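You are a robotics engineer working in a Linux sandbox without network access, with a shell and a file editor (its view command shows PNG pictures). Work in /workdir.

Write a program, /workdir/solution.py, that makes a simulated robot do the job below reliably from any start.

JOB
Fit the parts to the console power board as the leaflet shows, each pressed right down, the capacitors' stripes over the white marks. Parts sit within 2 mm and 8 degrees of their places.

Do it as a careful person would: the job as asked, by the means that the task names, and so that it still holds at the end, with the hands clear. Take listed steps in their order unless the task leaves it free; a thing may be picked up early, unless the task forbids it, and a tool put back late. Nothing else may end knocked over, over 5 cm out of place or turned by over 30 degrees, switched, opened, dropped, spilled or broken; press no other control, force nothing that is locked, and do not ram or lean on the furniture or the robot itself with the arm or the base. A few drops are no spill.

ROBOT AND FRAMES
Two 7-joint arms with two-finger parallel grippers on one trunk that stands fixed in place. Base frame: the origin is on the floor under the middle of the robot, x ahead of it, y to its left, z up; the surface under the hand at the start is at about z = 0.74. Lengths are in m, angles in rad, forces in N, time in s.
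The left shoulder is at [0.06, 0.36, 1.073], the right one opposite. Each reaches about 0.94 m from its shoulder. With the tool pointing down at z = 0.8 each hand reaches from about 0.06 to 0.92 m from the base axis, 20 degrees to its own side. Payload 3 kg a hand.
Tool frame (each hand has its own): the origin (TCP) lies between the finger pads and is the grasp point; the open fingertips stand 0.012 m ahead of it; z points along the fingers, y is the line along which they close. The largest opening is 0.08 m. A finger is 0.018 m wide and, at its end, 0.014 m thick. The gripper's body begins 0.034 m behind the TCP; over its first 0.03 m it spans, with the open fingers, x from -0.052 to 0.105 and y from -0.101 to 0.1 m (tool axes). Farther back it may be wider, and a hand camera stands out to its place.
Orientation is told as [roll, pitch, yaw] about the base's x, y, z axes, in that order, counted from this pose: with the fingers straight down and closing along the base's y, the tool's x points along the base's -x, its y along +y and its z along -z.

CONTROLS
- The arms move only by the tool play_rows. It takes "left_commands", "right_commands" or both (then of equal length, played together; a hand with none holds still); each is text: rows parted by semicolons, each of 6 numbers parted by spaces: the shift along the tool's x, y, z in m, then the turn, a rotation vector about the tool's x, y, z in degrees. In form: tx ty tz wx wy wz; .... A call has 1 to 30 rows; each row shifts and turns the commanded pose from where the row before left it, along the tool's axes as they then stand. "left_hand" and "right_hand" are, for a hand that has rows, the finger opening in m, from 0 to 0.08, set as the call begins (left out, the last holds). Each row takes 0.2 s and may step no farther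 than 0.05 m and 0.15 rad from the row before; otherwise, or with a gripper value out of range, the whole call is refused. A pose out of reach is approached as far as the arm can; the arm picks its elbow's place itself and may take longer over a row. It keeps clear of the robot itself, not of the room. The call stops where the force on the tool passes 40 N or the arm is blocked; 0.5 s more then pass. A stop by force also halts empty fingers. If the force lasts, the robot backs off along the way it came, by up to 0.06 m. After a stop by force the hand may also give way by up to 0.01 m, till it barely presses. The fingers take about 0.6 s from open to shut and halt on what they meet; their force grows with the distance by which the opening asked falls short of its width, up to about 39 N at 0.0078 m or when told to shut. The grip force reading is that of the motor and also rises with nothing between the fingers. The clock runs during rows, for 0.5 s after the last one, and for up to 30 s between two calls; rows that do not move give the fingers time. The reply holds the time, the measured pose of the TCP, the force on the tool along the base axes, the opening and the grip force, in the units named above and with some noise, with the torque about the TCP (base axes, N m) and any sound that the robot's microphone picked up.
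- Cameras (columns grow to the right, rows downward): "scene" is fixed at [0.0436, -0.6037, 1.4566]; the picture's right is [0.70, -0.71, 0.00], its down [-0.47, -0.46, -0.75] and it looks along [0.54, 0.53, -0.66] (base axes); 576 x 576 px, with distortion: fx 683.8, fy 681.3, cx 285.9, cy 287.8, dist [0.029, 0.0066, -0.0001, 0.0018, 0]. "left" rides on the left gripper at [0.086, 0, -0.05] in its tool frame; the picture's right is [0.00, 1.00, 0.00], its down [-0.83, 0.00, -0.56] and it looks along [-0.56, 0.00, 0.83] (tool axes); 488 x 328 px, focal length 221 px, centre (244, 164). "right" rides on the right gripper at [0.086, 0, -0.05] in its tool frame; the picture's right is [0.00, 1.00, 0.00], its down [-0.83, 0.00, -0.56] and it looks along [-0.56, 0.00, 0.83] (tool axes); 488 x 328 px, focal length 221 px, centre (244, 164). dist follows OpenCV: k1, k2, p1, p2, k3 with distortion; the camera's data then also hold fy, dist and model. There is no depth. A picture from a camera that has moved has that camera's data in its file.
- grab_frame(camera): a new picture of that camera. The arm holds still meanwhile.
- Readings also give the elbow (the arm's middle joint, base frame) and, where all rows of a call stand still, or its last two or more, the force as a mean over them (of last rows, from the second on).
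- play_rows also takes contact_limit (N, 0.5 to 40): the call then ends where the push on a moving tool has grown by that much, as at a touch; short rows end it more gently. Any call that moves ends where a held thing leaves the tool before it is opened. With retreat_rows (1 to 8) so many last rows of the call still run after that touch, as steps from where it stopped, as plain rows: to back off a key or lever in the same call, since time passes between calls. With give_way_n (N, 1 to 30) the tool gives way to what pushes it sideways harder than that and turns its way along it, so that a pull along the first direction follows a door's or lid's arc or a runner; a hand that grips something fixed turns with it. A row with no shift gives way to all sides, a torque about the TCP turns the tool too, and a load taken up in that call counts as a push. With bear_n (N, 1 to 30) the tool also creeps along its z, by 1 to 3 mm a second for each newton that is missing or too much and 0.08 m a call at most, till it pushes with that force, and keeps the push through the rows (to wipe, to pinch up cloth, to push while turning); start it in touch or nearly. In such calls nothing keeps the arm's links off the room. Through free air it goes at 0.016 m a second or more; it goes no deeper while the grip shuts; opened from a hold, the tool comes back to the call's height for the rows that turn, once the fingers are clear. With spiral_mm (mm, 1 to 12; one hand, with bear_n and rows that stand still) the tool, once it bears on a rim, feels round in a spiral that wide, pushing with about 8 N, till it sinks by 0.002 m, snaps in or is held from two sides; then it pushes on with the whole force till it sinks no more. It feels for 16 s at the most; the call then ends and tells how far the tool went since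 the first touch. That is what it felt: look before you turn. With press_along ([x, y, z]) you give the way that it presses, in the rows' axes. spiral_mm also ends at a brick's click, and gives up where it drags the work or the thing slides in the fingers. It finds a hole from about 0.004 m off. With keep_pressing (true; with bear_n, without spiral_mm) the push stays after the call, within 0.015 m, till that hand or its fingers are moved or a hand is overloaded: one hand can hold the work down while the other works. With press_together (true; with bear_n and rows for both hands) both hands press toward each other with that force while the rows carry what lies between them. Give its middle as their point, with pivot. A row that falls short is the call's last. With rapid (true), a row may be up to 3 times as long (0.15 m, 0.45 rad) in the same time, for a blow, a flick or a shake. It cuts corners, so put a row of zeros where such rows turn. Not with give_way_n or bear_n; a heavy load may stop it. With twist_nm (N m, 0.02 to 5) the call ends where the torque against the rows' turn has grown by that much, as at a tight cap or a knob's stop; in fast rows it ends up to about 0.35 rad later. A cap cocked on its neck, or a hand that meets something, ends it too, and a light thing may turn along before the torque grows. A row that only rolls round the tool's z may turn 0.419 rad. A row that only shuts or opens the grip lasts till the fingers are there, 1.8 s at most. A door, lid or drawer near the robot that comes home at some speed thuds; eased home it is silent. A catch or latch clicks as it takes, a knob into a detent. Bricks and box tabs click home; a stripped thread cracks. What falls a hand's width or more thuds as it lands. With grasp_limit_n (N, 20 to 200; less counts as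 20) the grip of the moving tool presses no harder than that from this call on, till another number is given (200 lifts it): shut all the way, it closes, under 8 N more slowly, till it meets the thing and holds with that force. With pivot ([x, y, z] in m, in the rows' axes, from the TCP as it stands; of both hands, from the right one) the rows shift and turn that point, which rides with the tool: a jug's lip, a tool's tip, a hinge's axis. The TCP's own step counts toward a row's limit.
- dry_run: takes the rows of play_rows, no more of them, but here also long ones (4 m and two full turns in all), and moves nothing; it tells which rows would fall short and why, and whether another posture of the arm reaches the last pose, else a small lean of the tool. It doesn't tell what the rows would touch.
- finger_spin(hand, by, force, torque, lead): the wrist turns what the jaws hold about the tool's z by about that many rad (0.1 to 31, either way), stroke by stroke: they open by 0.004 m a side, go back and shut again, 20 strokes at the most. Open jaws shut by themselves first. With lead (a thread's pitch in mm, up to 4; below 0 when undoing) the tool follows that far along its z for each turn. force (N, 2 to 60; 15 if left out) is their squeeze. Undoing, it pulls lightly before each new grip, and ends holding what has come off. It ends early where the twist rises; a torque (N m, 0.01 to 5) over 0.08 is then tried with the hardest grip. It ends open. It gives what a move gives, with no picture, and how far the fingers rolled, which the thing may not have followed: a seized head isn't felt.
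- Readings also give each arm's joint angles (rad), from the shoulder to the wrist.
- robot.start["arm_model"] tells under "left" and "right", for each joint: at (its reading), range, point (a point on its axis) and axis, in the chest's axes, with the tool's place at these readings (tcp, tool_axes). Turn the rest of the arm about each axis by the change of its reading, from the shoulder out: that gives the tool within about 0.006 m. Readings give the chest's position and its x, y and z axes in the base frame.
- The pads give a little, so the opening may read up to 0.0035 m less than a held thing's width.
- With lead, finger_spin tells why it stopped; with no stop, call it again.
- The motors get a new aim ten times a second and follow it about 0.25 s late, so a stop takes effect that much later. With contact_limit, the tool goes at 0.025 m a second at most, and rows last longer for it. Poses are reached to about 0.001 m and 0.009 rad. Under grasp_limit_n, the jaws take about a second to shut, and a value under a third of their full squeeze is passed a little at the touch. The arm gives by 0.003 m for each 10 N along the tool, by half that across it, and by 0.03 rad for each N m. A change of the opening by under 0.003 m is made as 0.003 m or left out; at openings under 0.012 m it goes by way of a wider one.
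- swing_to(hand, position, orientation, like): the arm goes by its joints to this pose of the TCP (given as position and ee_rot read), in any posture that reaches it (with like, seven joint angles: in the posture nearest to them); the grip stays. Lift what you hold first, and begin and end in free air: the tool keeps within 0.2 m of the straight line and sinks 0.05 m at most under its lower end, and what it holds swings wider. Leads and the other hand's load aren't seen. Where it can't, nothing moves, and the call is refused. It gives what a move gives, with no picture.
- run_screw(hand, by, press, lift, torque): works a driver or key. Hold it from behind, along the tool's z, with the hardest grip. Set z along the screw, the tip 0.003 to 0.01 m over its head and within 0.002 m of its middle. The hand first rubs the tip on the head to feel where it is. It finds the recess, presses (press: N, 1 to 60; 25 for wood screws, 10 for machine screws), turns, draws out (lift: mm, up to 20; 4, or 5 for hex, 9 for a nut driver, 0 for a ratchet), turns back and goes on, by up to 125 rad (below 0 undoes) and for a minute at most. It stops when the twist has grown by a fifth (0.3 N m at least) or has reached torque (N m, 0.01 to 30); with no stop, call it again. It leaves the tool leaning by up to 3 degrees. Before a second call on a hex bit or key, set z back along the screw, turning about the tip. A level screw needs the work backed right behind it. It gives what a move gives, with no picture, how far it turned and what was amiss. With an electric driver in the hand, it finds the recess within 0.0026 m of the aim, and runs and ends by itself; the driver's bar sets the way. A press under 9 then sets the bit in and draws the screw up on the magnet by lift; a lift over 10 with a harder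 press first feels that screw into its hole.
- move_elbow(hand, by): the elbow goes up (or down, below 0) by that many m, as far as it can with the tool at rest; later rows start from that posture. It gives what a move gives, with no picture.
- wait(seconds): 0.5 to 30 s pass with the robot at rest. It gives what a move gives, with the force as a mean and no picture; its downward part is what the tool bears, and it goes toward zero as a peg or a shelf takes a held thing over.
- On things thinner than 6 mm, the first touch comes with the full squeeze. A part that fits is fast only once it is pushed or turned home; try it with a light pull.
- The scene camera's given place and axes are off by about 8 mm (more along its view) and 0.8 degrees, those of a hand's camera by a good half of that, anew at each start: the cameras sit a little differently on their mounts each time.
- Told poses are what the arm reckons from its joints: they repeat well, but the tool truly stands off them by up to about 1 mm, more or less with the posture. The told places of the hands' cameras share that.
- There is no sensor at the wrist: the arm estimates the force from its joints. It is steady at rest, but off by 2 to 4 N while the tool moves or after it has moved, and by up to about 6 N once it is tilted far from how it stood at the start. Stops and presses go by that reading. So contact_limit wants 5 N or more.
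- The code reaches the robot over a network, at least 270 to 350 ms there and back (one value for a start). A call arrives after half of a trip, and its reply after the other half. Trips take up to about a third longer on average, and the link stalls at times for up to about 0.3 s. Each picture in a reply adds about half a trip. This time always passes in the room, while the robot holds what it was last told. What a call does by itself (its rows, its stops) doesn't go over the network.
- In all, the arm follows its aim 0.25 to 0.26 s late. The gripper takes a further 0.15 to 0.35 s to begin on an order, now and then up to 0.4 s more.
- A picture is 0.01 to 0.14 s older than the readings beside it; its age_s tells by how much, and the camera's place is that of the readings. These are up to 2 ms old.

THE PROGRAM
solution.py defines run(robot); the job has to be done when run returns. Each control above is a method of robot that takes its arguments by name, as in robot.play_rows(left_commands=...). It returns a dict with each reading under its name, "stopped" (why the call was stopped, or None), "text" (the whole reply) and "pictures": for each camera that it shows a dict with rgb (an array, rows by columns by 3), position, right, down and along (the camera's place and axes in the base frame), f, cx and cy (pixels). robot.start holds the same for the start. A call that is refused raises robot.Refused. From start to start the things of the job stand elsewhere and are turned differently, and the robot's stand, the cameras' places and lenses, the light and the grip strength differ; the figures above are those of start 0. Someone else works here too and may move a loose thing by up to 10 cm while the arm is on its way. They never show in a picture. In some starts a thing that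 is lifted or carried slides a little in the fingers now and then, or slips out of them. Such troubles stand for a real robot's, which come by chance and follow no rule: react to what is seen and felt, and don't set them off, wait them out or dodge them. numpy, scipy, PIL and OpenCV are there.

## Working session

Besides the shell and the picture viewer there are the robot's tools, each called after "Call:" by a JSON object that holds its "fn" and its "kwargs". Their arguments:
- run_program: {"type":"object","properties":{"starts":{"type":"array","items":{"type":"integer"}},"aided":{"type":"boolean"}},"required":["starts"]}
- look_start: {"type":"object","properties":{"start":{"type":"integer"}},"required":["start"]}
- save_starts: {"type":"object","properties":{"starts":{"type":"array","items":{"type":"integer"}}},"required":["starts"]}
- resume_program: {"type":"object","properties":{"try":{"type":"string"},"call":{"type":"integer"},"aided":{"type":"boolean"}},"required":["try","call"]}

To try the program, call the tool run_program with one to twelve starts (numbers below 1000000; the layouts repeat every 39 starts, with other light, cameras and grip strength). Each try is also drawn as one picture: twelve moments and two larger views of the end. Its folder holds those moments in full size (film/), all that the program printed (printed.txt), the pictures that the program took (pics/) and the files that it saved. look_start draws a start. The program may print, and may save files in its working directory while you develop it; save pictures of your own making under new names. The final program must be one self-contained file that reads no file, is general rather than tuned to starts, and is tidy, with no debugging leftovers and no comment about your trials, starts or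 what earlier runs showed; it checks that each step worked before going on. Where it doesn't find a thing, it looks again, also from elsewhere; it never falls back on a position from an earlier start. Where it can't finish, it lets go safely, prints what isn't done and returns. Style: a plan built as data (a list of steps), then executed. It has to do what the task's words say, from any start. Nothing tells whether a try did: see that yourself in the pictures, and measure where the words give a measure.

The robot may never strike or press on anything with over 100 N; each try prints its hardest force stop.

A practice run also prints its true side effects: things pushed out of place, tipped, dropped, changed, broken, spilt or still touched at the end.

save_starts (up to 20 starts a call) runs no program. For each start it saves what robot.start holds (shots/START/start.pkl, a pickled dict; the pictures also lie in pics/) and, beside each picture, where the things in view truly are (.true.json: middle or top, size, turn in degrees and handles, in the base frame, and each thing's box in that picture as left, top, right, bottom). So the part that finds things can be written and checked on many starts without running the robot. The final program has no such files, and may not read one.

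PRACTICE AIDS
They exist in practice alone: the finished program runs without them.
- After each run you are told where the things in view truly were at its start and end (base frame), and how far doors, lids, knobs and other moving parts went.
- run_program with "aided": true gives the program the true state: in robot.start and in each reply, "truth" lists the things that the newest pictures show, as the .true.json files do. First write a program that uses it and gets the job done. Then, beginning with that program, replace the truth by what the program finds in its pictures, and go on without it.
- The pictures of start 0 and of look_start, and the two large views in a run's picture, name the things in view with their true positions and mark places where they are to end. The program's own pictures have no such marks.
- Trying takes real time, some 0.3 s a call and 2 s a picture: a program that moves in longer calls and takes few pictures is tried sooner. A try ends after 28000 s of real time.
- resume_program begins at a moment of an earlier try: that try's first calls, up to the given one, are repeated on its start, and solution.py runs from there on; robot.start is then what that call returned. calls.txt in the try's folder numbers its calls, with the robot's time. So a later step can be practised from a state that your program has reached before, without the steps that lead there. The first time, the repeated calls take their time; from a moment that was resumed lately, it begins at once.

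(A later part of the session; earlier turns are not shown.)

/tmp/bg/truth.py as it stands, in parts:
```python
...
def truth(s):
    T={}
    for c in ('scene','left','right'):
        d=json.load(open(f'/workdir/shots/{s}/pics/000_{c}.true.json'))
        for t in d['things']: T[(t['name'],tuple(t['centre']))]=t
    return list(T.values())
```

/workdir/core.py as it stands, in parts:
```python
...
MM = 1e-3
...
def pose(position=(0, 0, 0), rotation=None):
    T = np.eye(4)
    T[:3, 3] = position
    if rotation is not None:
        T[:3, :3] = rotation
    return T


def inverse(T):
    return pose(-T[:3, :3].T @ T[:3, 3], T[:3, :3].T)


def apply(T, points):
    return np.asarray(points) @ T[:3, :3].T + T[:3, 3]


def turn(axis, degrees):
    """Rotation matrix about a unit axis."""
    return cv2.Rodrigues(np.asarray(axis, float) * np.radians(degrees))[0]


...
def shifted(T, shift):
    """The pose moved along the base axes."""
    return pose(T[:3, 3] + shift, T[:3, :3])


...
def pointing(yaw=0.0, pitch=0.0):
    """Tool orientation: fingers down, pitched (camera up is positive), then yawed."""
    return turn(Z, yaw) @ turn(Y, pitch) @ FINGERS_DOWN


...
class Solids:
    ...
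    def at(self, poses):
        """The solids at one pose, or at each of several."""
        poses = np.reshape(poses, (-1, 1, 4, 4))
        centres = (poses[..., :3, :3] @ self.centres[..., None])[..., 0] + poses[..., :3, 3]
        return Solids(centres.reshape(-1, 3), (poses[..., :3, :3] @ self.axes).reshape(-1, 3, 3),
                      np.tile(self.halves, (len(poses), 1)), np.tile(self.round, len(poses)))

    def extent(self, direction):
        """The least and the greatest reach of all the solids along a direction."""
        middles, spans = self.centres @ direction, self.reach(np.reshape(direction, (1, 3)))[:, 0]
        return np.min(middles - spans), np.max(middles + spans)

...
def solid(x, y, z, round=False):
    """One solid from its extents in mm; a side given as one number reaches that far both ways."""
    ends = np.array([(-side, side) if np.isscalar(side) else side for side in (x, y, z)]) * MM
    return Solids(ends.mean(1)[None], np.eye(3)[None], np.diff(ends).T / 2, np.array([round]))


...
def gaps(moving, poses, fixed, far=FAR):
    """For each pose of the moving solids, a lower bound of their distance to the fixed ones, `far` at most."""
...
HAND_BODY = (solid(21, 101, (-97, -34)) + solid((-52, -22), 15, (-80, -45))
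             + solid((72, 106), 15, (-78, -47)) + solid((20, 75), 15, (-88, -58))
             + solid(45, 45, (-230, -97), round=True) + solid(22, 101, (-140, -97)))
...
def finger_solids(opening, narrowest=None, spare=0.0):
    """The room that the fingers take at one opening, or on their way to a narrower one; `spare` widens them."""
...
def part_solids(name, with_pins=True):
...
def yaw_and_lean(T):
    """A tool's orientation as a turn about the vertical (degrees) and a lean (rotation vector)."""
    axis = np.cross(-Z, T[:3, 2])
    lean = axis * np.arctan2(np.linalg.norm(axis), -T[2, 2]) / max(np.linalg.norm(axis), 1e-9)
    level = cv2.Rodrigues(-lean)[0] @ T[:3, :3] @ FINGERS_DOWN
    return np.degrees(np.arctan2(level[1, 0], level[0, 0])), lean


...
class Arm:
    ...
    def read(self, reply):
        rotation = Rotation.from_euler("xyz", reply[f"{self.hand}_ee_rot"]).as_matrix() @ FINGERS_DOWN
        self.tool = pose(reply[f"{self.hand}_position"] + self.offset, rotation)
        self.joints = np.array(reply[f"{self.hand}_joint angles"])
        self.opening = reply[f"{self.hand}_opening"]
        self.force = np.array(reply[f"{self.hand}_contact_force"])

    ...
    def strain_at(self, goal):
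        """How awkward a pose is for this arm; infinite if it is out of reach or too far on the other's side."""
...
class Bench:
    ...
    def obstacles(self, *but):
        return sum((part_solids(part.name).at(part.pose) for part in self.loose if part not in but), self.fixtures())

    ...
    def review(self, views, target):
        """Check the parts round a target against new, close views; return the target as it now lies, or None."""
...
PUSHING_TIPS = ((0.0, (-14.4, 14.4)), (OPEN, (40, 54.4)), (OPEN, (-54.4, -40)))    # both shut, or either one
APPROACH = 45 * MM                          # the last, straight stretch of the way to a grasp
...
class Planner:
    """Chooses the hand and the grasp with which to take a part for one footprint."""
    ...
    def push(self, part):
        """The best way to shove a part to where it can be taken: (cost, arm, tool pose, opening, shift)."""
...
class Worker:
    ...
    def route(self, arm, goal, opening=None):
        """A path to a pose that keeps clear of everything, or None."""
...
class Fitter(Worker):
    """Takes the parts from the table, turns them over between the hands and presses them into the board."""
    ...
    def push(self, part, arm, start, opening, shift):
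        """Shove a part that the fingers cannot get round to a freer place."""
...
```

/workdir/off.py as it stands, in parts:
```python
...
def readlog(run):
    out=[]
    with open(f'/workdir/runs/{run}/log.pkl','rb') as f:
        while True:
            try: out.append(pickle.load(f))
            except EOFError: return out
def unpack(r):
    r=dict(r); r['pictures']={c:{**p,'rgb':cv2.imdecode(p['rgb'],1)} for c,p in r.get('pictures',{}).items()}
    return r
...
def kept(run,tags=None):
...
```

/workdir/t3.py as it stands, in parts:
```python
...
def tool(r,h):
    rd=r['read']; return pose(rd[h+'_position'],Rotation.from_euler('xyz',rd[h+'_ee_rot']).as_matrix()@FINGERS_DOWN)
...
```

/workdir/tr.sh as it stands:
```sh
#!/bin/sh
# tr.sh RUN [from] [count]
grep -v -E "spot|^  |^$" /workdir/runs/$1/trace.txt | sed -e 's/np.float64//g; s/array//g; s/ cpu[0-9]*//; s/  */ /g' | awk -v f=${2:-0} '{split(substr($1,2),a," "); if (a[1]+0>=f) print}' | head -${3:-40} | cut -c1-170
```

View /workdir/v/a.png

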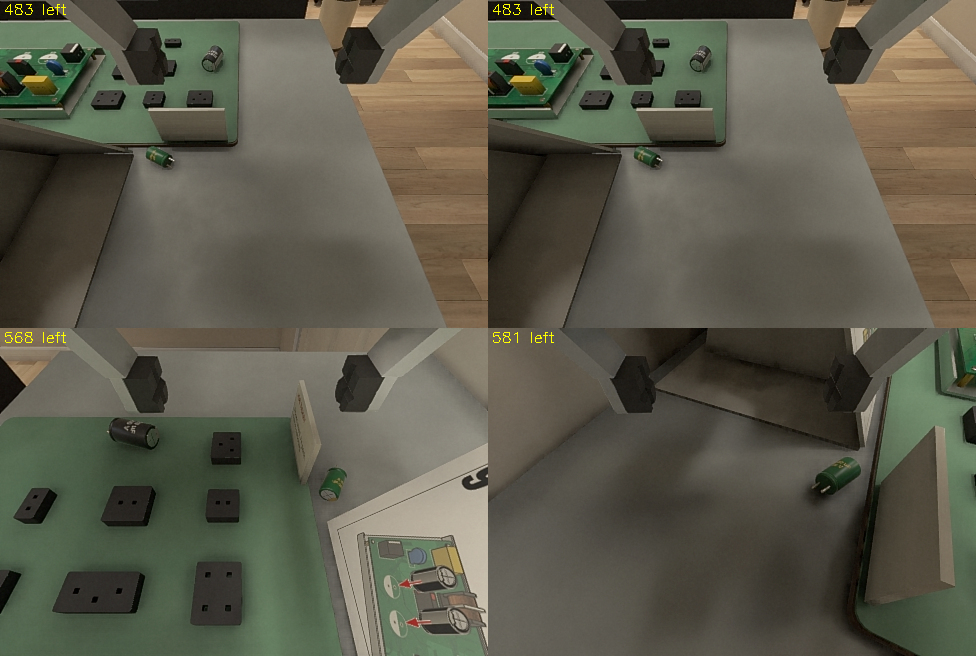

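```bash
cd /workdir && export OMP_NUM_THREADS=1 OPENBLAS_NUM_THREADS=1; ./tr.sh 020_start67 568 50 | grep -v -E "spin|ends"; python t42.py 020_start67 494 C6
```

```text
[568 1204s] review small capacitor [593.89 253.33 747.41] [0.81 0.58 0.02] 118 0.27 False 99
[568 1204s] fetch C6 inf None None
[568 1204s] or inf None
[568 1204s] push would cost 9.6
[568 1204s] push left [ 9.89 17.39 0. ] ((-33.662245726690045), ([ 0.31, -0.49, 0. ])) 0.08
[573 1227s] settle [-0.94 0.7 0.42 -0.23 -0.22 -0.08] [-0.54 -0.13 -0.3 0.26 -0.01 -0.08]
[574 1228s] settle [-0.54 -0.13 -0.3 0.26 -0.01 -0.08] [-0.48 0.01 -0.11 -0.21 0.07 0.22]
[575 1230s] close in [-0.13 -0.41 -0.07]
[589 1258s] TROUBLE the part is not where it was
[599 1288s] review small capacitor [596.81 258.04 747.85] [ 0.75 0.66 -0.02] 101 0.22 False 43
[599 1288s] fetch C6 inf None None
[599 1288s] or inf None
[599 1288s] push would cost inf
[599 1288s] TROUBLE the small capacitor cannot be got at
[608 1316s] review small capacitor [596.7 258.16 748.21] [ 0.88 0.46 -0.05] 112 0.27 False 119
[608 1316s] fetch C6 inf None None
[608 1316s] or inf None
[608 1316s] push would cost inf
[608 1316s] TROUBLE the small capacitor cannot be got at
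[617 1347s] review small capacitor [596.96 258.05 747.23] [0.9 0.44 0. ] 119 0.26 False 70
[617 1347s] fetch C6 inf None None
[617 1347s] or inf None
[617 1347s] push would cost inf
[617 1347s] TROUBLE the small capacitor cannot be got at
[627 1379s] review small capacitor [596.62 257.85 747.62] [ 0.92 0.39 -0.05] 92 0.22 False 96
[627 1379s] fetch C6 inf None None
[627 1379s] or inf None
[627 1379s] push would cost inf
[627 1379s] TROUBLE the small capacitor cannot be got at
[634 1403s] review small capacitor [596.77 258.18 747.51] [0.86 0.51 0. ] 118 0.26 False 61
[634 1403s] fetch C6 inf None None
[634 1403s] or inf None
[634 1403s] push would cost inf
[634 1403s] TROUBLE the small capacitor cannot be got at
[643 1427s] review small capacitor [596.87 258.53 747.95] [ 0.9 0.43 -0.05] 107 0.26 False 102
[643 1427s] fetch C6 inf None None
[[ 0.46 -0.74 -0.48  0.6 ]
 [-0.27  0.4  -0.88  0.26]
 [ 0.85  0.53 -0.02  0.75]
 [ 0.    0.    0.    1.  ]] [-242.8   170.27    0.03] [  0.  161.2  -8. ]
3450 0 [0, 0]
8820 0 [0, 0]
tight [0.]
-119 0 [np.float64(1.8), np.float64(1.8), np.float64(1.8), np.float64(-0.1), np.float64(-2.5), np.float64(-4.9), np.float64(-6.2), np.float64(-6.2), np.float64(-6.2), np.float64(-6.2)]
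     1164 192 [np.float64(0.0), inf] inf
     1172 116 [np.float64(0.0), inf] inf
     1172 101 [np.float64(0.0), inf] inf
61 0 [np.float64(1.8), np.float64(1.8), np.float64(1.8), np.float64(1.8), np.float64(1.8), np.float64(1.8), np.float64(1.8), np.float64(1.8), np.float64(1.8), np.float64(1.8)]
     1100 6 [inf, inf] 5.0
     1100 6 [np.float64(0.0), inf] 5.0
     1100 18 [np.float64(0.0), inf] 5.0
-74 3 [np.float64(1.8), np.float64(1.8), np.float64(1.8), np.float64(1.8), np.float64(-1.2), np.float64(-5.8), np.float64(-6.8), np.float64(-6.2), np.float64(-6.2), np.float64(-6.2)]
     1156 0 [9, 9] inf
     1176 35 [np.float64(0.0), inf] inf
     1176 35 [np.float64(0.0), inf] inf
16 3 [np.float64(1.8), np.float64(1.8), np.float64(1.8), np.float64(1.8), np.float64(1.8), np.float64(1.8), np.float64(1.8), np.float64(1.8), np.float64(1.8), np.float64(1.8)]
     1160 0 [9, 9] 6.6
     1172 9 [np.float64(0.0), inf] 6.6
     1172 9 [np.float64(0.0), inf] 6.6
106 3 [np.float64(1.8), np.float64(1.8), np.float64(1.8), np.float64(1.8), np.float64(1.7), np.float64(0.3), np.float64(-1.0), np.float64(-2.4), np.float64(-3.8), np.float64(-5.1)]
     1160 0 [9, 9] inf
     1172 0 [9, 9] inf
     1172 0 [9, 9] inf
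196 3 [np.float64(1.8), np.float64(1.8), np.float64(-2.4), np.float64(-6.2), np.float64(-6.2), np.float64(-7.1), np.float64(-6.2), np.float64(-6.2), np.float64(-6.2), np.float64(-6.2)]
     1178 93 [np.float64(0.0), inf] inf
     1189 37 [np.float64(0.0), inf] inf
     1189 19 [np.float64(0.0), inf] inf
-29 4 [np.float64(1.8), np.float64(1.8), np.float64(1.8), np.float64(1.8), np.float64(1.8), np.float64(1.8), np.float64(1.8), np.float64(1.2), np.float64(-1.2), np.float64(-3.6)]
     1146 0 [9, 9] inf
     1163 0 [9, 9] inf
     1163 0 [9, 9] inf
151 4 [np.float64(1.8), np.float64(1.8), np.float64(-1.5), np.float64(-5.5), np.float64(-8.3), np.float64(-10.0), np.float64(-10.2), np.float64(-9.7), np.float64(-6.2), np.float64(-6.2)]
     1154 10 [np.float64(0.0), inf] inf
     1167 0 [9, 9] inf
     1167 0 [9, 9] inf
snatch inf None None 0.23925280570983887
push 3.479518062761188 ('left', (np.float64(151.1602604714077), array([ 0., -0.,  0.])), 0.08, array([0.03, 0.06, 0.  ])) 6.486102104187012
```

```bash
cd /workdir && export OMP_NUM_THREADS=1 OPENBLAS_NUM_THREADS=1; cat truth.py | head -40; cat off.py; cat t43.py; python t43.py 020 2>&1 | tail -30
```

```text
import json
def truth(s):
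    T={}
    for c in ('scene','left','right'):
        d=json.load(open(f'/workdir/shots/{s}/pics/000_{c}.true.json'))
        for t in d['things']: T[(t['name'],tuple(t['centre']))]=t
    return list(T.values())
import pickle, time, sys
from core import *
import core
np.set_printoptions(precision=2,suppress=True,linewidth=170)
def mkview(c,r):
    p=r['pictures'][c]; rd=r['read']
    R=np.column_stack([p['right'],p['down'],p['along']]); u,_,vt=np.linalg.svd(R)
    told=pose(p['position'],u@vt)
    tool=pose(rd[c+'_position'],Rotation.from_euler('xyz',rd[c+'_ee_rot']).as_matrix()@FINGERS_DOWN)
    return View(c,p['rgb'],np.array([p['f'],p['cx'],p['cy']]),told,tool,rd[c+'_opening'])
def load(run):
    L=pickle.load(open(f'/workdir/runs/{run}/log.pkl','rb'))
    return [(t,mkview(c,r),r) for t,c,r in L if c!='scene']
def calib(L,verbose=False):
    V=[v for t,v,r in L if t=='board']
    t0=time.time(); board,sc=search_board(V[0],0.765)
    if verbose: print('search',board[:3,3]*1e3,np.degrees(np.arctan2(board[1,0],board[0,0])),sc,time.time()-t0)
    S=[]
    for v in V:
        s=sight_board(v,board)
        if s: S.append((v,s[0],s[1]))
        if verbose: print(v.hand,s and (len(s[0]),s[2][:3,3]*1e3,np.std(v.project(apply(s[2],s[0]))[0]-s[1]).round(2)))
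    if verbose: print(time.time()-t0)
    board,m=calibrate(S,board)
    for t,v,r in L: v.camera=v.told@m[v.hand]
    for h in HANDS:
        if any(v.hand==h for v in V):
            card=mat_colour([v for v in V if v.hand==h])
            for t,v,r in L:
                if v.hand==h: v.colours=balanced(v.rgb,card,True)
    if verbose: print('board',board[:3,3]*1e3,np.degrees(to_vector(board)[3:]),{h:to_vector(x)*[1e3,1e3,1e3,57.3,57.3,57.3] for h,x in m.items()},time.time()-t0)
    return board,m,S
def overlay(v,items,centre,half=50,sc=4,plain=False):
    u=np.round(v.project(centre)[0]).astype(int); x0,y0=u[0]-half,u[1]-half
    M=np.array([[sc,0,(0.5-x0)*sc-0.5],[0,sc,(0.5-y0)*sc-0.5]],float)
    im=cv2.warpAffine(v.rgb,M,(2*half*sc,2*half*sc),flags=cv2.INTER_CUBIC)
    im=(255*(im/255.)**0.7).astype(np.uint8)[...,::-1].copy()
    if not plain:
      for shape,T in items:
        lab,_=draw(shape,inverse(v.camera)@T,v.lens,(x0,y0,2*half,2*half),sc)
        e=(lab!=np.roll(lab,1,0))|(lab!=np.roll(lab,1,1))
        im[e]=(0.35*im[e]+0.65*np.array((255,0,255))).astype(np.uint8)
    return cv2.rotate(im,cv2.ROTATE_180)
def sheet(ims,n,name='v/a.png'):
    ims=list(ims)
    while len(ims)%n: ims.append(np.zeros_like(ims[0]))
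    cv2.imwrite('/workdir/'+name,np.vstack([np.hstack(ims[i:i+n]) for i in range(0,len(ims),n)]))
def readlog(run):
    out=[]
    with open(f'/workdir/runs/{run}/log.pkl','rb') as f:
        while True:
            try: out.append(pickle.load(f))
            except EOFError: return out
def unpack(r):
    r=dict(r); r['pictures']={c:{**p,'rgb':cv2.imdecode(p['rgb'],1)} for c,p in r.get('pictures',{}).items()}
    return r
class Replay:
    class Refused(Exception): pass
    def __init__(s,run,strict=True):
        s.log=readlog(run); s.start=unpack(s.log[0][2]); s.i=0; s.strict=strict
    def __getattr__(s,name):
        def call(**a):
            s.i+=1
            if s.i>=len(s.log): raise KeyboardInterrupt('end of log')
            n,b,r=s.log[s.i]
            if n!=name or (s.strict and a!=b): raise KeyboardInterrupt(f'diverged at {s.i}: {n} {str(b)[:100]} / {name} {str(a)[:100]}')
            if 'refused' in r: raise s.Refused(r['refused'])
            return unpack(r)
        return call
def views_of(run):
    out=[];last=None
    for i,(n,a,r) in enumerate(readlog(run)):
        if n=='grab_frame':
            v=mkview(a['camera'],{**unpack(r),'read':last}); v.call=i; out.append(v)
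        elif 'left_position' in r: last=r
    return out
def truth_of(run):
    D={}
    for n,a,r in readlog(run):
        for t in r.get('truth',[]):
            old=[k for k in D if k[0]==t['name'] and np.linalg.norm(np.subtract(k[1],t['centre']))<0.015]
            for k in old: del D[k]
            D[t['name'],tuple(t['centre'])]=t
    return list(D.values())
import zlib
def kept(run,tags=None):
    log=readlog(run); out=[]
    with open(f'/workdir/runs/{run}/keep.pkl','rb') as f:
        while True:
            try: tag,call,slim,things=pickle.loads(zlib.decompress(pickle.load(f)))
            except EOFError: return out
            if tags and tag not in tags: continue
            V=[]
            for d in slim:
                c,card,even=d.pop('call'),d.pop('card'),d.pop('even'); d.pop('told',0)
                v=View(**d); v.rgb=cv2.imdecode(log[c][2]['pictures'][v.hand]['rgb'],1); v.hidden=v.hidden.astype(np.float32)
                v.colours=balanced(v.rgb,card,even); v.call=c; v.card=card; v.truth=log[c][2].get('truth'); V.append(v)
            for k,t in things.items():
                if isinstance(t,dict) and 'name' in t: things[k]=mkpart(t)
                elif isinstance(t,dict) and 'board' in t:
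                    B=Bench(t['board']); vars(B).update(t); B.loose=[mkpart(p) for p in t['loose']]; things[k]=B
            out.append((tag,call,V,things))
def mkpart(d): return Part(**{k:v for k,v in d.items() if k in Part.__dataclass_fields__})
def with_jaws(view,opening):
    fingers=finger_shape(opening)
    labels=draw(fingers,inverse(view.camera),view.lens,(0,0,*view.rgb.shape[1::-1]))[0]
    jaws=np.array([0]+[m=="black" for m in fingers.materials],np.uint8)[labels]
    return replace(view,ground=GROUNDS.index("jaw")*cv2.dilate(jaws,np.ones((3,3),np.uint8)))
# parts that changed place while no hand held them (aided runs)
from off import *
import glob
for d in sorted(glob.glob(f'runs/{sys.argv[1]}*')):
    run=d[5:]; known=[]; last=None; print('==',run); near={}
    for i,(n,a,r) in enumerate(readlog(run)):
        if 'left_position' in r: last=r
        tips=[np.array(last[h+'_position']) for h in HANDS]
        for k in known: k['near']=min(k['near'],*(np.linalg.norm(t-k['centre']) for t in tips))
        if n not in('grab_frame','start'): continue
        T=[t for t in r.get('truth',[]) if t['name'] in KINDS or t['name'] in('leaflet','green job tray','console power board')]
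        new=[]; same=[]
        for t in T:
            m=[k for k in known if k['name']==t['name'] and np.linalg.norm(np.subtract(k['centre'],t['centre']))<.006]
            if m: m[0].update(t); m[0]['seen']=i; same.append(id(m[0])); m[0]['near']=min(np.linalg.norm(p-m[0]['centre']) for p in tips)
            else: new.append(t)
        for t in new:
            c=[k for k in known if k['name']==t['name'] and id(k) not in same]
            cnt=max(1,sum(k==t['name'] for k,_ in PLACES.values()))
            dn=min(np.linalg.norm(p-t['centre']) for p in tips)
            if sum(k['name']==t['name'] for k in known)>=cnt and c:
                k=min(c,key=lambda k:np.linalg.norm(np.subtract(k['centre'],t['centre']))-(k['near']<.03))
                if k['near']>.022 and dn>.022: print(f"  {k['seen']}..{i}",t['name'],k['centre'],k['yaw'],k['tilt'],'->',t['centre'],t['yaw'],t['tilt'],'moved',round(1e3*np.linalg.norm(np.subtract(k['centre'],t['centre']))),'nearest tip',round(k['near']*1e3))
                k.update(t); k['seen']=i; k['near']=dn; same.append(id(k))
            else: known.append({**t,'seen':i,'near':dn})
  906..909 copper choke [0.694, 0.212, 0.922] 1.0 90 -> [0.713, 0.382, 0.922] 1.0 90 moved 171 nearest tip 32
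  909..912 copper choke [0.713, 0.382, 0.922] 1.0 90 -> [0.544, 0.38, 0.909] 1.0 91 moved 170 nearest tip 32
  912..915 copper choke [0.544, 0.38, 0.909] 1.0 91 -> [0.546, 0.21, 0.909] 1.0 91 moved 170 nearest tip 32
  915..920 copper choke [0.546, 0.21, 0.909] 1.0 91 -> [0.497, 0.48, 1.002] 1.0 91 moved 290 nearest tip 32
  932..937 copper choke [0.497, 0.481, 1.002] 1.0 91 -> [0.619, 0.0, 0.888] 53.0 91 moved 509 nearest tip 33
  937..941 copper choke [0.619, 0.0, 0.888] 53.0 91 -> [0.693, -0.029, 0.888] 163.0 90 moved 79 nearest tip 32
  941..945 copper choke [0.693, -0.029, 0.888] 163.0 90 -> [0.661, 0.08, 0.922] 41.0 91 moved 119 nearest tip 32
  945..948 copper choke [0.661, 0.08, 0.922] 41.0 91 -> [0.659, 0.251, 0.922] 41.0 91 moved 171 nearest tip 32
  948..951 copper choke [0.659, 0.251, 0.922] 41.0 91 -> [0.676, 0.421, 0.922] 41.0 91 moved 171 nearest tip 32
  951..954 copper choke [0.676, 0.421, 0.922] 41.0 91 -> [0.512, 0.407, 0.908] 41.0 90 moved 165 nearest tip 32
  954..957 copper choke [0.512, 0.407, 0.908] 41.0 90 -> [0.514, 0.237, 0.908] 41.0 90 moved 170 nearest tip 32
  957..963 copper choke [0.514, 0.237, 0.908] 41.0 90 -> [0.5, 0.481, 1.001] 0.0 91 moved 261 nearest tip 32
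  975..980 copper choke [0.5, 0.481, 1.001] 0.0 91 -> [0.623, -0.016, 0.892] 72.0 90 moved 523 nearest tip 32
  980..983 copper choke [0.623, -0.016, 0.892] 72.0 90 -> [0.653, 0.057, 0.891] -38.0 90 moved 79 nearest tip 31
  983..986 copper choke [0.653, 0.057, 0.891] -38.0 90 -> [0.697, -0.014, 0.925] -40.0 90 moved 90 nearest tip 32
  986..989 copper choke [0.697, -0.014, 0.925] -40.0 90 -> [0.698, 0.157, 0.924] -40.0 90 moved 171 nearest tip 33
  989..992 copper choke [0.698, 0.157, 0.924] -40.0 90 -> [0.719, 0.327, 0.924] -40.0 90 moved 171 nearest tip 33
  992..995 copper choke [0.719, 0.327, 0.924] -40.0 90 -> [0.554, 0.339, 0.91] -41.0 90 moved 166 nearest tip 33
  995..998 copper choke [0.554, 0.339, 0.91] -41.0 90 -> [0.553, 0.168, 0.91] -41.0 90 moved 171 nearest tip 33
  998..1003 copper choke [0.553, 0.168, 0.91] -41.0 90 -> [0.5, 0.482, 1.002] 0.0 90 moved 331 nearest tip 32
  1015..1020 copper choke [0.499, 0.481, 1.002] 0.0 90 -> [0.616, -0.001, 0.891] 52.0 90 moved 508 nearest tip 32
  1020..1024 copper choke [0.616, -0.001, 0.891] 52.0 90 -> [0.69, -0.031, 0.891] 162.0 91 moved 80 nearest tip 32
  1024..1027 copper choke [0.69, -0.031, 0.891] 162.0 91 -> [0.694, 0.041, 0.923] 0.0 90 moved 79 nearest tip 32
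  1027..1030 copper choke [0.694, 0.041, 0.923] 0.0 90 -> [0.693, 0.211, 0.923] 0.0 90 moved 170 nearest tip 33
  1030..1033 copper choke [0.693, 0.211, 0.923] 0.0 90 -> [0.712, 0.381, 0.922] 0.0 90 moved 171 nearest tip 32
  1033..1036 copper choke [0.712, 0.381, 0.922] 0.0 90 -> [0.544, 0.38, 0.908] 0.0 90 moved 169 nearest tip 33
  1036..1039 copper choke [0.544, 0.38, 0.908] 0.0 90 -> [0.544, 0.21, 0.909] 0.0 90 moved 170 nearest tip 32
  1039..1045 copper choke [0.544, 0.21, 0.909] 0.0 90 -> [0.5, 0.481, 1.001] 0.0 90 moved 290 nearest tip 33
== 020_start67
  75..81 copper choke [0.33, -0.036, 0.758] 150.0 90 -> [0.301, 0.021, 0.758] 144.0 90 moved 64 nearest tip 147
```

```bash
cd /workdir && cat harness.py; cat mock.py
```

```text
# ---- development harness
import pickle as _pickle, time as _time, traceback as _traceback
np.set_printoptions(precision=2, suppress=True, linewidth=200)
_state = {"calls": 0, "t": 0.0, "rgb": {}, "cards": {}}


def trace(*words):
    with open("trace.txt", "a") as f:
        print(f"[{_state['calls']} {_state['t']:.0f}s cpu{_time.process_time():.0f}]", *words, file=f)


def keep(tag, views, **things):
    import zlib
    slim = []
    for v in views:
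        d = dict(vars(v))
        d["call"] = _state["rgb"][zlib.crc32(v.rgb[::7, ::7].tobytes())]
        d["rgb"] = None
        d["even"] = float(np.std(v.colours[..., 1] / (v.rgb[..., 1] + 1e-3), where=v.rgb[..., 1] > 20)) > 1e-4
        d["card"] = _state["cards"][v.hand]
        d["colours"] = None
        d["hidden"] = v.hidden.astype(np.float16)
        slim.append(d)
    for k, t in things.items():
        if isinstance(t, Part):
            things[k] = dict(vars(t))
        if isinstance(t, Bench):
            things[k] = {**vars(t), "loose": [dict(vars(p)) for p in t.loose]}
    with open("keep.pkl", "ab") as f:
        _pickle.dump(zlib.compress(_pickle.dumps((tag, _state["calls"], slim, things))), f)


class _Proxy:
    def __init__(self, robot):
        self._robot, self.Refused, self._log = robot, robot.Refused, open("log.pkl", "wb")
        self.start = self._keep("start", {}, robot.start)

    def _keep(self, name, args, reply):
        slim = dict(reply)
        slim["pictures"] = {c: {**p, "rgb": cv2.imencode(".png", p["rgb"])[1]} for c, p in (reply.get("pictures") or {}).items()}
        if name == "grab_frame":
            import zlib
            _state["rgb"][zlib.crc32(reply["pictures"][args["camera"]]["rgb"][::7, ::7].tobytes())] = _state["calls"]
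        _pickle.dump((name, args, slim), self._log)
        self._log.flush()
        _state["t"] = reply.get("time", _state["t"])
        if reply.get("stopped") or "heard" in reply.get("text", ""):
            trace("   reply:", str(reply.get("stopped"))[:110], [l for l in reply["text"].split("\n") if "heard" in l or "went" in l])
        return {k: v for k, v in reply.items() if k != "truth"}

    def __getattr__(self, name):
        def call(**args):
            _state["calls"] += 1
            if _state["calls"] > 1050:
                raise RuntimeError("call budget")
            try:
                return self._keep(name, args, getattr(self._robot, name)(**args))
            except self.Refused as e:
                _pickle.dump((name, args, {"refused": str(e)}), self._log)
                raise
        return call


_run = run


def run(robot):
    cv2.setNumThreads(1)
    try:
        _run(_Proxy(robot))
    except Exception:
        trace(_traceback.format_exc())
        print(_traceback.format_exc()[-100:])
    trace("end")
"""A kinematic stand-in for the robot, to exercise the program's logic offline."""
import sys, pickle, time, os, traceback
import numpy as np, cv2
import core
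from core import *
from truth import truth
np.set_printoptions(precision=2, suppress=True, linewidth=200)
cv2.setNumThreads(1)
COL={k:np.array(v[0]) for k,v in MATERIALS.items()}
COL.update(pad=np.array([.45,.44,.45]),other=np.array([1.5,1.5,1.45]),board=np.array([.25,.85,.45]))
LIGHT=np.array([-.3,.2,.93])
class Thing:
    def __init__(s,name,T): s.name,s.T,s.held,s.fitted=name,T,{},None
class Mock:
    class Refused(Exception): pass
    def __init__(s,n,seed=0,drop=0.0,slide=0.0,shove=0.0,deaf=0.0):
        s.rng=np.random.default_rng(seed*100+n); s.drop,s.slide,s.shove,s.deaf=drop,slide,shove,deaf
        st=pickle.load(open(f'/workdir/shots/{n}/start.pkl','rb')); s.st=st; s.calls=0; s.t=0; s.notes=[]
        s.arms={h:Arm(h,st) for h in HANDS}
        for a in s.arms.values():
            a.true_eye=a.eye@from_vector(np.r_[s.rng.normal(0,2e-3,3),s.rng.normal(0,.004,3)]); a.opening=.08
            a.joints=a.chain.follow(a.joints,[a.tool])
        tr=truth(n); g=lambda k:next(t for t in tr if t['name']==k)
        R=turn(Z,-90); s.B=Bench(pose((*g('console power board')['centre'][:2],.766),R))
        s.B.tray=pose((*g('green job tray')['centre'][:2],.748),R); s.B.leaflet_found=True
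        if any(t['name']=='leaflet' for t in tr): s.B.leaflet=pose((g('leaflet')['centre'][0]-.0965,g('leaflet')['centre'][1],.74),R)
        s.things=[]
        parts=[t for t in tr if t['name'] in KINDS]
        for t in sorted(parts,key=lambda t:t['tilt']):
            c=np.array(t['centre'])
            if t['tilt']<5: s.things.append(Thing(t['name'],pose((*c[:2],t['foot_top_z'][0]+.007),turn(Z,t['yaw']))))
            else: s.things.append(Thing(t['name'],None)); s.scatter(s.things[-1],c,0)
        for name in KINDS:
            for _ in range(sum(k==name for k,_ in PLACES.values())-sum(t.name==name for t in s.things)):
                s.things.append(Thing(name,None)); s.scatter(s.things[-1],apply(s.B.tray,(0,-.08,0)),.1)
        s.start={**st,**s.reply()}; s.start['pictures']=st['pictures']
    def note(s,*w): core.trace('MOCK',*w); s.notes.append(w)
    def world(s,*but):
        return sum((part_solids(t.name).at(t.T) for t in s.things if t.T is not None and not t.held and t not in but),s.B.fixtures())
    def lay(s,t,R,xy):
        T=pose((*xy,.82),R)@pose(-KINDS[t.name].middle); W=s.world(t)
        zs=np.arange(0,.1,.0005); g=gaps(part_solids(t.name),[shifted(T,-z*Z) for z in zs],W)
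        i=np.argmax(g<0); return shifted(T,-zs[i-1]*Z)
    def scatter(s,t,c,spread):
        for k in range(200):
            Rs=resting_turns(KINDS[t.name])[:-2]; R=Rs[s.rng.integers(len(Rs))]
            if KINDS[t.name].round: R=R@turn(Z,s.rng.uniform(0,360))
            T=s.lay(t,turn(Z,s.rng.uniform(0,360))@R,c[:2]+s.rng.normal(0,spread+k*3e-4,2))
            low=part_solids(t.name).at(T).extent(Z)[0]; m=apply(T,KINDS[t.name].middle)
            onb=np.all(np.abs(apply(inverse(s.B.board),m)[:2])<BOARD_HALF-.01) and abs(low-.767)<.001
            if (.739<low<.749 or (onb and spread)) and apply(inverse(s.B.tray),m)[1]>-.15: break
        t.T=T
    def reply(s,stopped=None,text=''):
        r={'stopped':stopped,'text':text,'time':s.t,'pictures':{}}
        for h,a in s.arms.items():
            r.update({h+'_position':a.tool[:3,3].copy(),h+'_ee_rot':Rotation.from_matrix(a.tool[:3,:3]@FINGERS_DOWN).as_euler('xyz'),
                      h+'_joint angles':a.joints.copy(),h+'_opening':a.opening,h+'_contact_force':s.rng.normal(0,1,3)})
        return r
    def parse(s,a,text,T):
        out=[]
        for row in text.split(';'):
            v=np.array(row.split(),float); v[3:]=np.radians(v[3:]); T=T@from_vector(v); out.append((v,T))
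        return out
    def tick(s):
        s.calls+=1; s.t+=.4
    def dry_run(s,**k):
        s.tick(); (key,text),=k.items(); a=s.arms[key.split('_')[0]]
        path=[T for _,T in s.parse(a,text,a.aim)]; assert len(path)<=30
        fine=[x for p,q in zip([a.aim]+path,path) for x in straight(p,q)]
        return {'text':'every row is in reach' if a.chain.follow(a.joints,fine) is not None else 'row (x) would fall short'}
    def swing_to(s,hand,position,orientation,like):
        s.tick(); a=s.arms[hand]; a.joints=np.array(like); a.tool=a.aim=pose(position,FINGERS_DOWN); s.carry(a); return s.reply()
    def carry(s,a):
        for t in s.things:
            if a.hand in t.held and not t.fitted: t.T=a.tool@t.held[a.hand]
    def load(s,a): return next((t for t in s.things if a.hand in t.held),None)
    def fingers(s,a,want):
        t=s.load(a)
        if t:
            if want>a.opening:
                del t.held[a.hand]; a.opening=want
                if not t.held and not t.fitted and not s.in_pad(t):
                    Rs=resting_turns(KINDS[t.name]); R=t.T[:3,:3]
                    if KINDS[t.name].round and abs(R[2,2])<.8: up=R[2]*(1,1,0); up/=np.linalg.norm(up)
                    else: up=max((r[2] for r in Rs+[-r for r in Rs[:-2]]),key=lambda u:u@R[2])
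                    ax=np.cross(R@up,Z); R=cv2.Rodrigues(ax/(np.linalg.norm(ax)+1e-9)*np.arcsin(min(1,np.linalg.norm(ax))))[0]@R
                    before=t.T; t.T=s.lay(t,R,apply(t.T,KINDS[t.name].middle)[:2]); s.note('released',t.name,'fell',round(distance(before,t.T)*1e3),'turned',round(angle_between(before,t.T)))
            return
        if want<a.opening:
            zone=solid(7,a.opening/2e-3,(-6,11)).at(a.tool)
            for t in s.things:
                if gaps(part_solids(t.name,False),t.T,zone)[0]<0:
                    k=KINDS[t.name]; L=inverse(a.tool)@t.T; y=L[1,:3]
                    f=side_flat(k,np.degrees(np.arctan2(-y[0],y[1]))) if k.round else max(side_flats(k),key=lambda f:f.frame[:3,1]@y)
                    if f.width<want: continue
                    n=(L@f.frame)[:3,1]; c=(L@f.frame)[:3,3]; ax=np.cross(n,Y)
                    if np.linalg.norm(ax)>.5: s.note('bad grip',t.name); continue
                    L=pose(c*(1,0,1))@from_vector(np.r_[0,0,0,ax])@pose(-c)@L
                    if t.held:
                        o=s.arms[OTHER[a.hand]]; s.note('second grip moves it',round(distance(a.tool@L,t.T)*1e3,1),round(angle_between(a.tool@L,t.T),1)); t.held[o.hand]=inverse(o.tool)@a.tool@L
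                    t.held[a.hand]=L; t.T=a.tool@L; a.opening=f.width-8e-4; return
        a.opening=want
    def in_pad(s,t): return t.T[2,2]>.99 and abs(t.T[2,3]-.757)<.004 and gaps(part_solids(t.name),t.T,TRAY_SOLIDS[:13].at(s.B.tray))[0]<0
    def play_rows(s,contact_limit=None,bear_n=None,spiral_mm=None,press_along=None,**k):
        s.tick(); hand=next(h for h in HANDS if h+'_commands' in k); a=s.arms[hand]; o=s.arms[OTHER[hand]]
        rows=s.parse(a,k[hand+'_commands'],a.aim)
        if len(rows)>30 or any(np.linalg.norm(v[:3])>.05 or np.linalg.norm(v[3:])>.15 for v,_ in rows): s.note('REFUSED',len(rows),np.max([(np.linalg.norm(v[:3]),np.linalg.norm(v[3:])) for v,_ in rows],0)); raise s.Refused('row too long')
        if hand+'_hand' in k: s.fingers(a,k[hand+'_hand'])
        s.t+=.2*len(rows)+.5; t=s.load(a)
        if bear_n:
            for place,(kind,_) in PLACES.items():
                for seat in seats(s.B,place):
                    e=inverse(seat)@t.T
                    if kind==t.name and np.hypot(*e[:2,3])<.012 and angle_between(e,np.eye(4))<60:
                        s.note('press',place,e[:3,3]*1e3,np.degrees(to_vector(e)[3:]))
                        if np.hypot(*e[:2,3])<.0035 and angle_between(e,np.eye(4))<6 and s.rng.random()>=s.deaf and not any(u.fitted==place for u in s.things):
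                            t.T=seat; t.fitted=place; a.tool=a.aim=shifted(a.tool,-e[2,3]*Z); return s.reply(None,'heard: a snap')
                        return s.reply()
            s.note('PRESS WRONG',t.name,(inverse(s.B.board)@t.T)[:3].T.ravel()); return s.reply()
        stopped=None; pushed=None
        for v,goal in rows:
            for T in straight(a.aim,goal,.002 if contact_limit else .02):
                j=a.chain.follow(a.joints,[T])
                if j is None: s.note('SHORT',hand); a.aim=a.tool; return s.reply()
                body=HAND_BODY+finger_solids(round(a.opening,4))
                if t and not t.fitted and len(t.held)==1 and not s.in_pad(t): body+=part_solids(t.name).at(t.held[hand])
                W=s.world()+(HAND_BODY+finger_solids(round(o.opening,4))).at(o.tool)
                g0,g=gaps(body,[a.tool,T],W,.002)
                if g<-.0008 and g<g0-1e-4:
                    step=T[:3,3]-a.tool[:3,3]
                    hit=[u for u in s.things if not u.held and gaps(body,T,part_solids(u.name).at(u.T))[0]<-.0008]
                    if contact_limit and contact_limit>9 and hit and not hit[0].fitted: hit[0].T=shifted(hit[0].T,step); pushed=hit[0]
                    elif contact_limit: stopped='touch'; s.note('touch',[u.name for u in hit]); break
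                    elif g<-.002: s.note('COLLISION',hand,round(g*1e3,1),[u.name for u in hit],T[:3,3]); stopped='force' if g<-.005 else None
                    if stopped: break
                a.joints,a.tool=j,T; s.carry(a)
            a.aim=a.tool
            if stopped: break
        if pushed: s.note('pushed',pushed.name)
        if t and len(t.held)==1 and not t.fitted and t.T[2,3]>.8 and len(rows)>3:
            if s.rng.random()<s.drop:
                t.held={}; s.scatter(t,t.T[:3,3],.025); a.opening=0.0; stopped='left the tool'; s.note('DROP',t.name,apply(inverse(s.B.tray),t.T[:3,3])*1e3)
            elif s.rng.random()<s.slide:
                t.held[hand]=pose((s.rng.normal(0,.001),0,s.rng.uniform(0,.002)),turn(Y,s.rng.normal(0,10)))@t.held[hand]; s.carry(a); s.note('SLIDE',t.name)
        if s.rng.random()<s.shove:
            free=[u for u in s.things if not u.held and not u.fitted]
            if free: u=free[s.rng.integers(len(free))]; s.scatter(u,u.T[:3,3],.05); s.note('SHOVE',u.name,apply(inverse(s.B.tray),u.T[:3,3])*1e3)
        return s.reply(stopped)
    def grab_frame(s,camera):
        s.tick(); a=s.arms[camera]; p=s.st['pictures'][camera]; lens=np.array([p['f'],p['cx'],p['cy']]); C=a.tool@a.true_eye
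        items=[(TRAY_SHAPE,s.B.tray),(BOARD_SHAPE,s.B.board),(LEAFLET_SHAPE,s.B.leaflet)]+[(KINDS[t.name].shape,t.T) for t in s.things]
        items+=[(finger_shape(b.opening),b.tool) for b in s.arms.values()]
        img=np.full((656,976,3),.8,np.float32); near=np.zeros((656,976),np.float32)
        for shape,T in items:
            px=View('',None,lens,C,C,0).project(apply(T,shape.corners)); x0,y0,x1,y1=0,0,488,328
            if px[1].min()>.02:
                x0,y0=np.maximum(px[0].min(0)-2,0).astype(int); x1,y1=np.minimum(px[0].max(0)+3,(488,328)).astype(int)
            if x1<=x0 or y1<=y0: continue
            lab,n=draw(shape,inverse(C)@T,lens,(x0,y0,x1-x0,y1-y0),2)
            table=np.zeros((len(shape.materials)+1,3),np.float32)
            for l,nr in zip(shape.labels,shape.normals@T[:3,:3].T): table[l]=COL[shape.materials[l-1]]*(.75+.25*nr@LIGHT)
            col=table[lab]
            if shape is BOARD_SHAPE:
                v=View('',None,np.array([2*lens[0],*(2*(lens[1:]-(x0,y0))+.5)]),C,C,0)
                if not hasattr(s,'pr'): s.pr=print_of_board(np.zeros(2),BOARD_HALF,.25e-3)/255
                w=cv2.warpPerspective(s.pr,v.warp(T,-BOARD_HALF,.25e-3),lab.shape[::-1])[...,None]*(lab>0)[...,None]; col=col*(1-w)+w*1.6
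            win=np.s_[2*y0:2*y1,2*x0:2*x1]; f=n>near[win]; img[win][f]=col[f]; near[win][f]=n[f]
        img=blurred(cv2.resize(img,(488,328),interpolation=cv2.INTER_AREA),.6)*115+s.rng.normal(0,2,(328,488,3))
        told=a.tool@a.eye
        return {'text':'','pictures':{camera:dict(rgb=np.clip(img,0,255).astype(np.uint8),f=lens[0],cx=lens[1],cy=lens[2],position=told[:3,3],right=told[:3,0],along=told[:3,2])}}
if __name__=='__main__':
    n=int(sys.argv[1]); opts=eval('dict(%s)'%(sys.argv[2] if len(sys.argv)>2 else ''))
    m=Mock(n,**opts); os.makedirs('mk',exist_ok=True); f=open(f'mk/{n}.txt','w')
    def tr(*w): print(f'[{m.calls} {m.t:.0f}s cpu{time.process_time():.0f}]',*w,file=f,flush=True)
    core.trace=tr
    try: core.run(m)
    except Exception: tr(traceback.format_exc()); print(traceback.format_exc())
    from collections import Counter
    print(n,'fitted',sum(bool(t.fitted) for t in m.things),'calls',m.calls,'time',round(m.t),'cpu',round(time.process_time()),'MB',__import__('resource').getrusage(0).ru_maxrss>>10,dict(Counter(w[0] for w in m.notes if w[0].isupper())))
```

```bash
cd /workdir && export OMP_NUM_THREADS=1 OPENBLAS_NUM_THREADS=1; python - <<'E'
from truth import truth
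from off import *
for t in truth(28):
    if 'small' in t['name'] or t['name'] in('leaflet','green job tray','job ticket'): print(t['name'],t['centre'],t['yaw'],t['tilt'])
L=readlog('020_start67')
for i in range(490,500): print(i,L[i][0],str(L[i][2].get('text'))[:100].replace('\n',' ') if L[i][0]=='dry_run' else '')
E
cat > st.py <<'E'
# st.py: a Fitter in the state of a logged review (no robot; dry runs by the chain)
from off import *
class Fake:
    class Refused(Exception): pass
    def __init__(s,st): s.start=st
    def dry_run(s,**k): return {'text':'every row is in reach'}
def state(run,call,place):
    L=readlog(run); F=Fitter(Fake(unpack(L[0][2])))
    last=[r for n,a,r in L[:call+1] if 'left_position' in r][-1]
    for a in F.arms: a.read(last); a.aim=a.tool
    tag,c,V,th=[k for k in kept(run,['review']) if k[1]==call][0]
    B=F.bench=th['bench']; part=min(B.loose,key=lambda p:np.linalg.norm(p.middle-th['before'].middle))
    part=B.review(V,part)
    return F,Planner(B,F.arms,place,2.5),part
E
cat > t58.py <<'E'
from st import *
core.trace=lambda *a:0
F,P,part=state('020_start67',494,'C6'); B=F.bench
c,arm,T,o,sh=P.push(part); print(c,arm.hand,yaw_and_lean(T),o,sh,apply(inverse(B.tray),T[:3,3])*1e3)
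body=HAND_BODY+finger_solids(o)
for back in range(0,200,15): print(back,[round(gaps(body,x,B.obstacles(part))[0]*1e3,1) for x in (T@pose(-back*MM*Z),shifted(T,(-back*MM,0,0.045)),shifted(T,(0,back*MM,0.045)),shifted(T,(back*MM,0,0.045)))], round(arm.strain_at(T@pose(-back*MM*Z)),2))
print(arm.joints,yaw_and_lean(arm.aim),arm.tool[:3,3])
print(F.route(arm,T@pose(-APPROACH*Z),o))
E
python t58.py
```

```text
small capacitor [0.596, 0.257, 0.748] -29.0 90
small capacitor [0.513, -0.183, 0.756] -20.0 90
small capacitor [0.32, 0.207, 0.756] -56.0 90
leaflet [0.68, 0.01, 0.873] -90.0 0
green job tray [0.425, 0.01, 0.767] -90.0 0
490 grab_frame 
491 dry_run every row is in reach
492 play_rows 
493 play_rows 
494 grab_frame 
495 dry_run every row is in reach
496 play_rows 
497 grab_frame 
498 dry_run every row is in reach
499 play_rows 
3.479518062761188 left (np.float64(151.1602604714077), array([ 0., -0.,  0.])) 0.08 [0.03 0.06 0.  ] [-263.24  181.63   15.34]
0 [np.float64(2.3), np.float64(-2.6), np.float64(-2.6), np.float64(-2.6)] 0.0
15 [np.float64(6.5), np.float64(4.0), np.float64(2.6), np.float64(-10.9)] 0.01
30 [np.float64(2.0), np.float64(-2.2), np.float64(1.3), np.float64(-10.9)] 0.02
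45 [np.float64(-2.6), np.float64(-9.3), np.float64(1.3), np.float64(-18.1)] 0.05
60 [np.float64(-7.2), np.float64(-7.5), np.float64(1.3), np.float64(-30.6)] 0.08
75 [np.float64(-10.9), np.float64(2.3), np.float64(1.3), np.float64(-37.0)] 0.1
90 [np.float64(-10.9), np.float64(17.3), np.float64(1.3), np.float64(-37.4)] 0.13
105 [np.float64(-10.9), np.float64(28.8), np.float64(5.2), np.float64(-29.0)] 0.16
120 [np.float64(-10.9), np.float64(30.0), np.float64(18.3), np.float64(-41.6)] 0.19
135 [np.float64(-10.9), np.float64(30.0), np.float64(25.5), np.float64(-43.2)] 0.2
150 [np.float64(-10.9), np.float64(29.2), np.float64(30.0), np.float64(-45.2)] 0.21
165 [np.float64(-10.5), np.float64(26.5), np.float64(30.0), np.float64(-36.2)] 0.21
180 [np.float64(-8.2), np.float64(29.7), np.float64(30.0), np.float64(-22.1)] 0.21
195 [np.float64(0.3), np.float64(28.1), np.float64(30.0), np.float64(-8.0)] 0.2
[ 0.42  0.51 -0.3   2.01  0.24  0.65 -1.31] (np.float64(-73.22400621771921), array([ 0., -0.,  0.])) [0.66 0.29 0.85]
None
```

```bash
cd /workdir && export OMP_NUM_THREADS=1 OPENBLAS_NUM_THREADS=1; cat > t59.py <<'E'
from st import *
core.trace=lambda *a:0
F,P,part=state('020_start67',494,'C6'); B=F.bench; ob=B.obstacles(part); arm=F.arms[0]
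rng=np.random.default_rng(0)
body=part_solids(part.name).at(part.pose); floor,top=body.extent(Z)
for heading in (61,40,16,-5):
  direction,across=turn(Z,heading)[:,:2].T; rear=body.extent(direction)[0]
  for opening,sides in PUSHING_TIPS:
    poses=[];info=[]
    for k in range(4000):
        yaw=rng.uniform(0,360); lean=rng.uniform(-45,45); roll=rng.uniform(-45,45); h=rng.choice([2,5,8,11]); aside=rng.uniform(-5,5)
        R=turn(across,lean)@turn(direction,roll)@pointing(heading+yaw)
        tip=solid(8.8,sides,(8,12)).at(pose(rotation=R))
        poses.append(pose(direction*(rear-3*MM-tip.extent(direction)[1])+Z*(floor+h*MM-tip.extent(Z)[0])+across*(across@(part.middle-tip.centres[0])+aside*MM),R)); info.append((yaw,lean,roll,h,aside))
    poses=np.array(poses); info=np.array(info); hand=HAND_BODY+finger_solids(opening)
    g=np.minimum(gaps(hand,poses,ob,8*MM),gaps(hand,poses,body,8*MM)+6*MM); ok=g>1*MM; poses,info,g=poses[ok],info[ok],g[ok]
    n0=len(g)
    for back in (.015,.03,.045,.07,.1):
        if len(g): g=np.minimum(g,gaps(hand,poses@pose(-back*Z),ob,8*MM))
    for s in (.01,.02,.035,.05):
        if len(g): g=np.minimum(g,gaps(hand,pose(s*direction)@poses,ob,8*MM))
    o=np.argsort(-g)[:5]
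    print(heading,opening,sides,n0,(g>1*MM).sum())
    for i in o:
        if g[i]>1*MM: print('     ',info[i].round(),round(g[i]*1e3,1),round(arm.strain_at(poses[i]),2))
E
python t59.py
```

```text
61 0.0 (-14.4, 14.4) 9 0
61 0.08 (40, 54.4) 29 9
      [208.  34.  18.  11.   1.] 2.5 0.0
      [240.  21.   8.  11.   1.] 2.4 0.0
      [216.  21.   7.  11.   5.] 2.4 0.0
      [234.  30.   9.  11.  -3.] 1.6 0.0
      [201.  38.  21.   8.  -3.] 1.4 0.0
61 0.08 (-54.4, -40) 32 6
      [15. 43. 25.  5. -1.] 2.2 0.0
      [46. 10.  2. 11.  3.] 1.7 0.0
      [45. 21.  6. 11. -1.] 1.7 0.0
      [14. 37. 24.  8. -1.] 1.6 0.0
      [21. 41. 18. 11.  2.] 1.6 0.0
40 0.0 (-14.4, 14.4) 11 0
40 0.08 (40, 54.4) 15 0
40 0.08 (-54.4, -40) 19 0
16 0.0 (-14.4, 14.4) 0 0
16 0.08 (40, 54.4) 3 0
16 0.08 (-54.4, -40) 1 0
-5 0.0 (-14.4, 14.4) 0 0
-5 0.08 (40, 54.4) 0 0
-5 0.08 (-54.4, -40) 0 0
```

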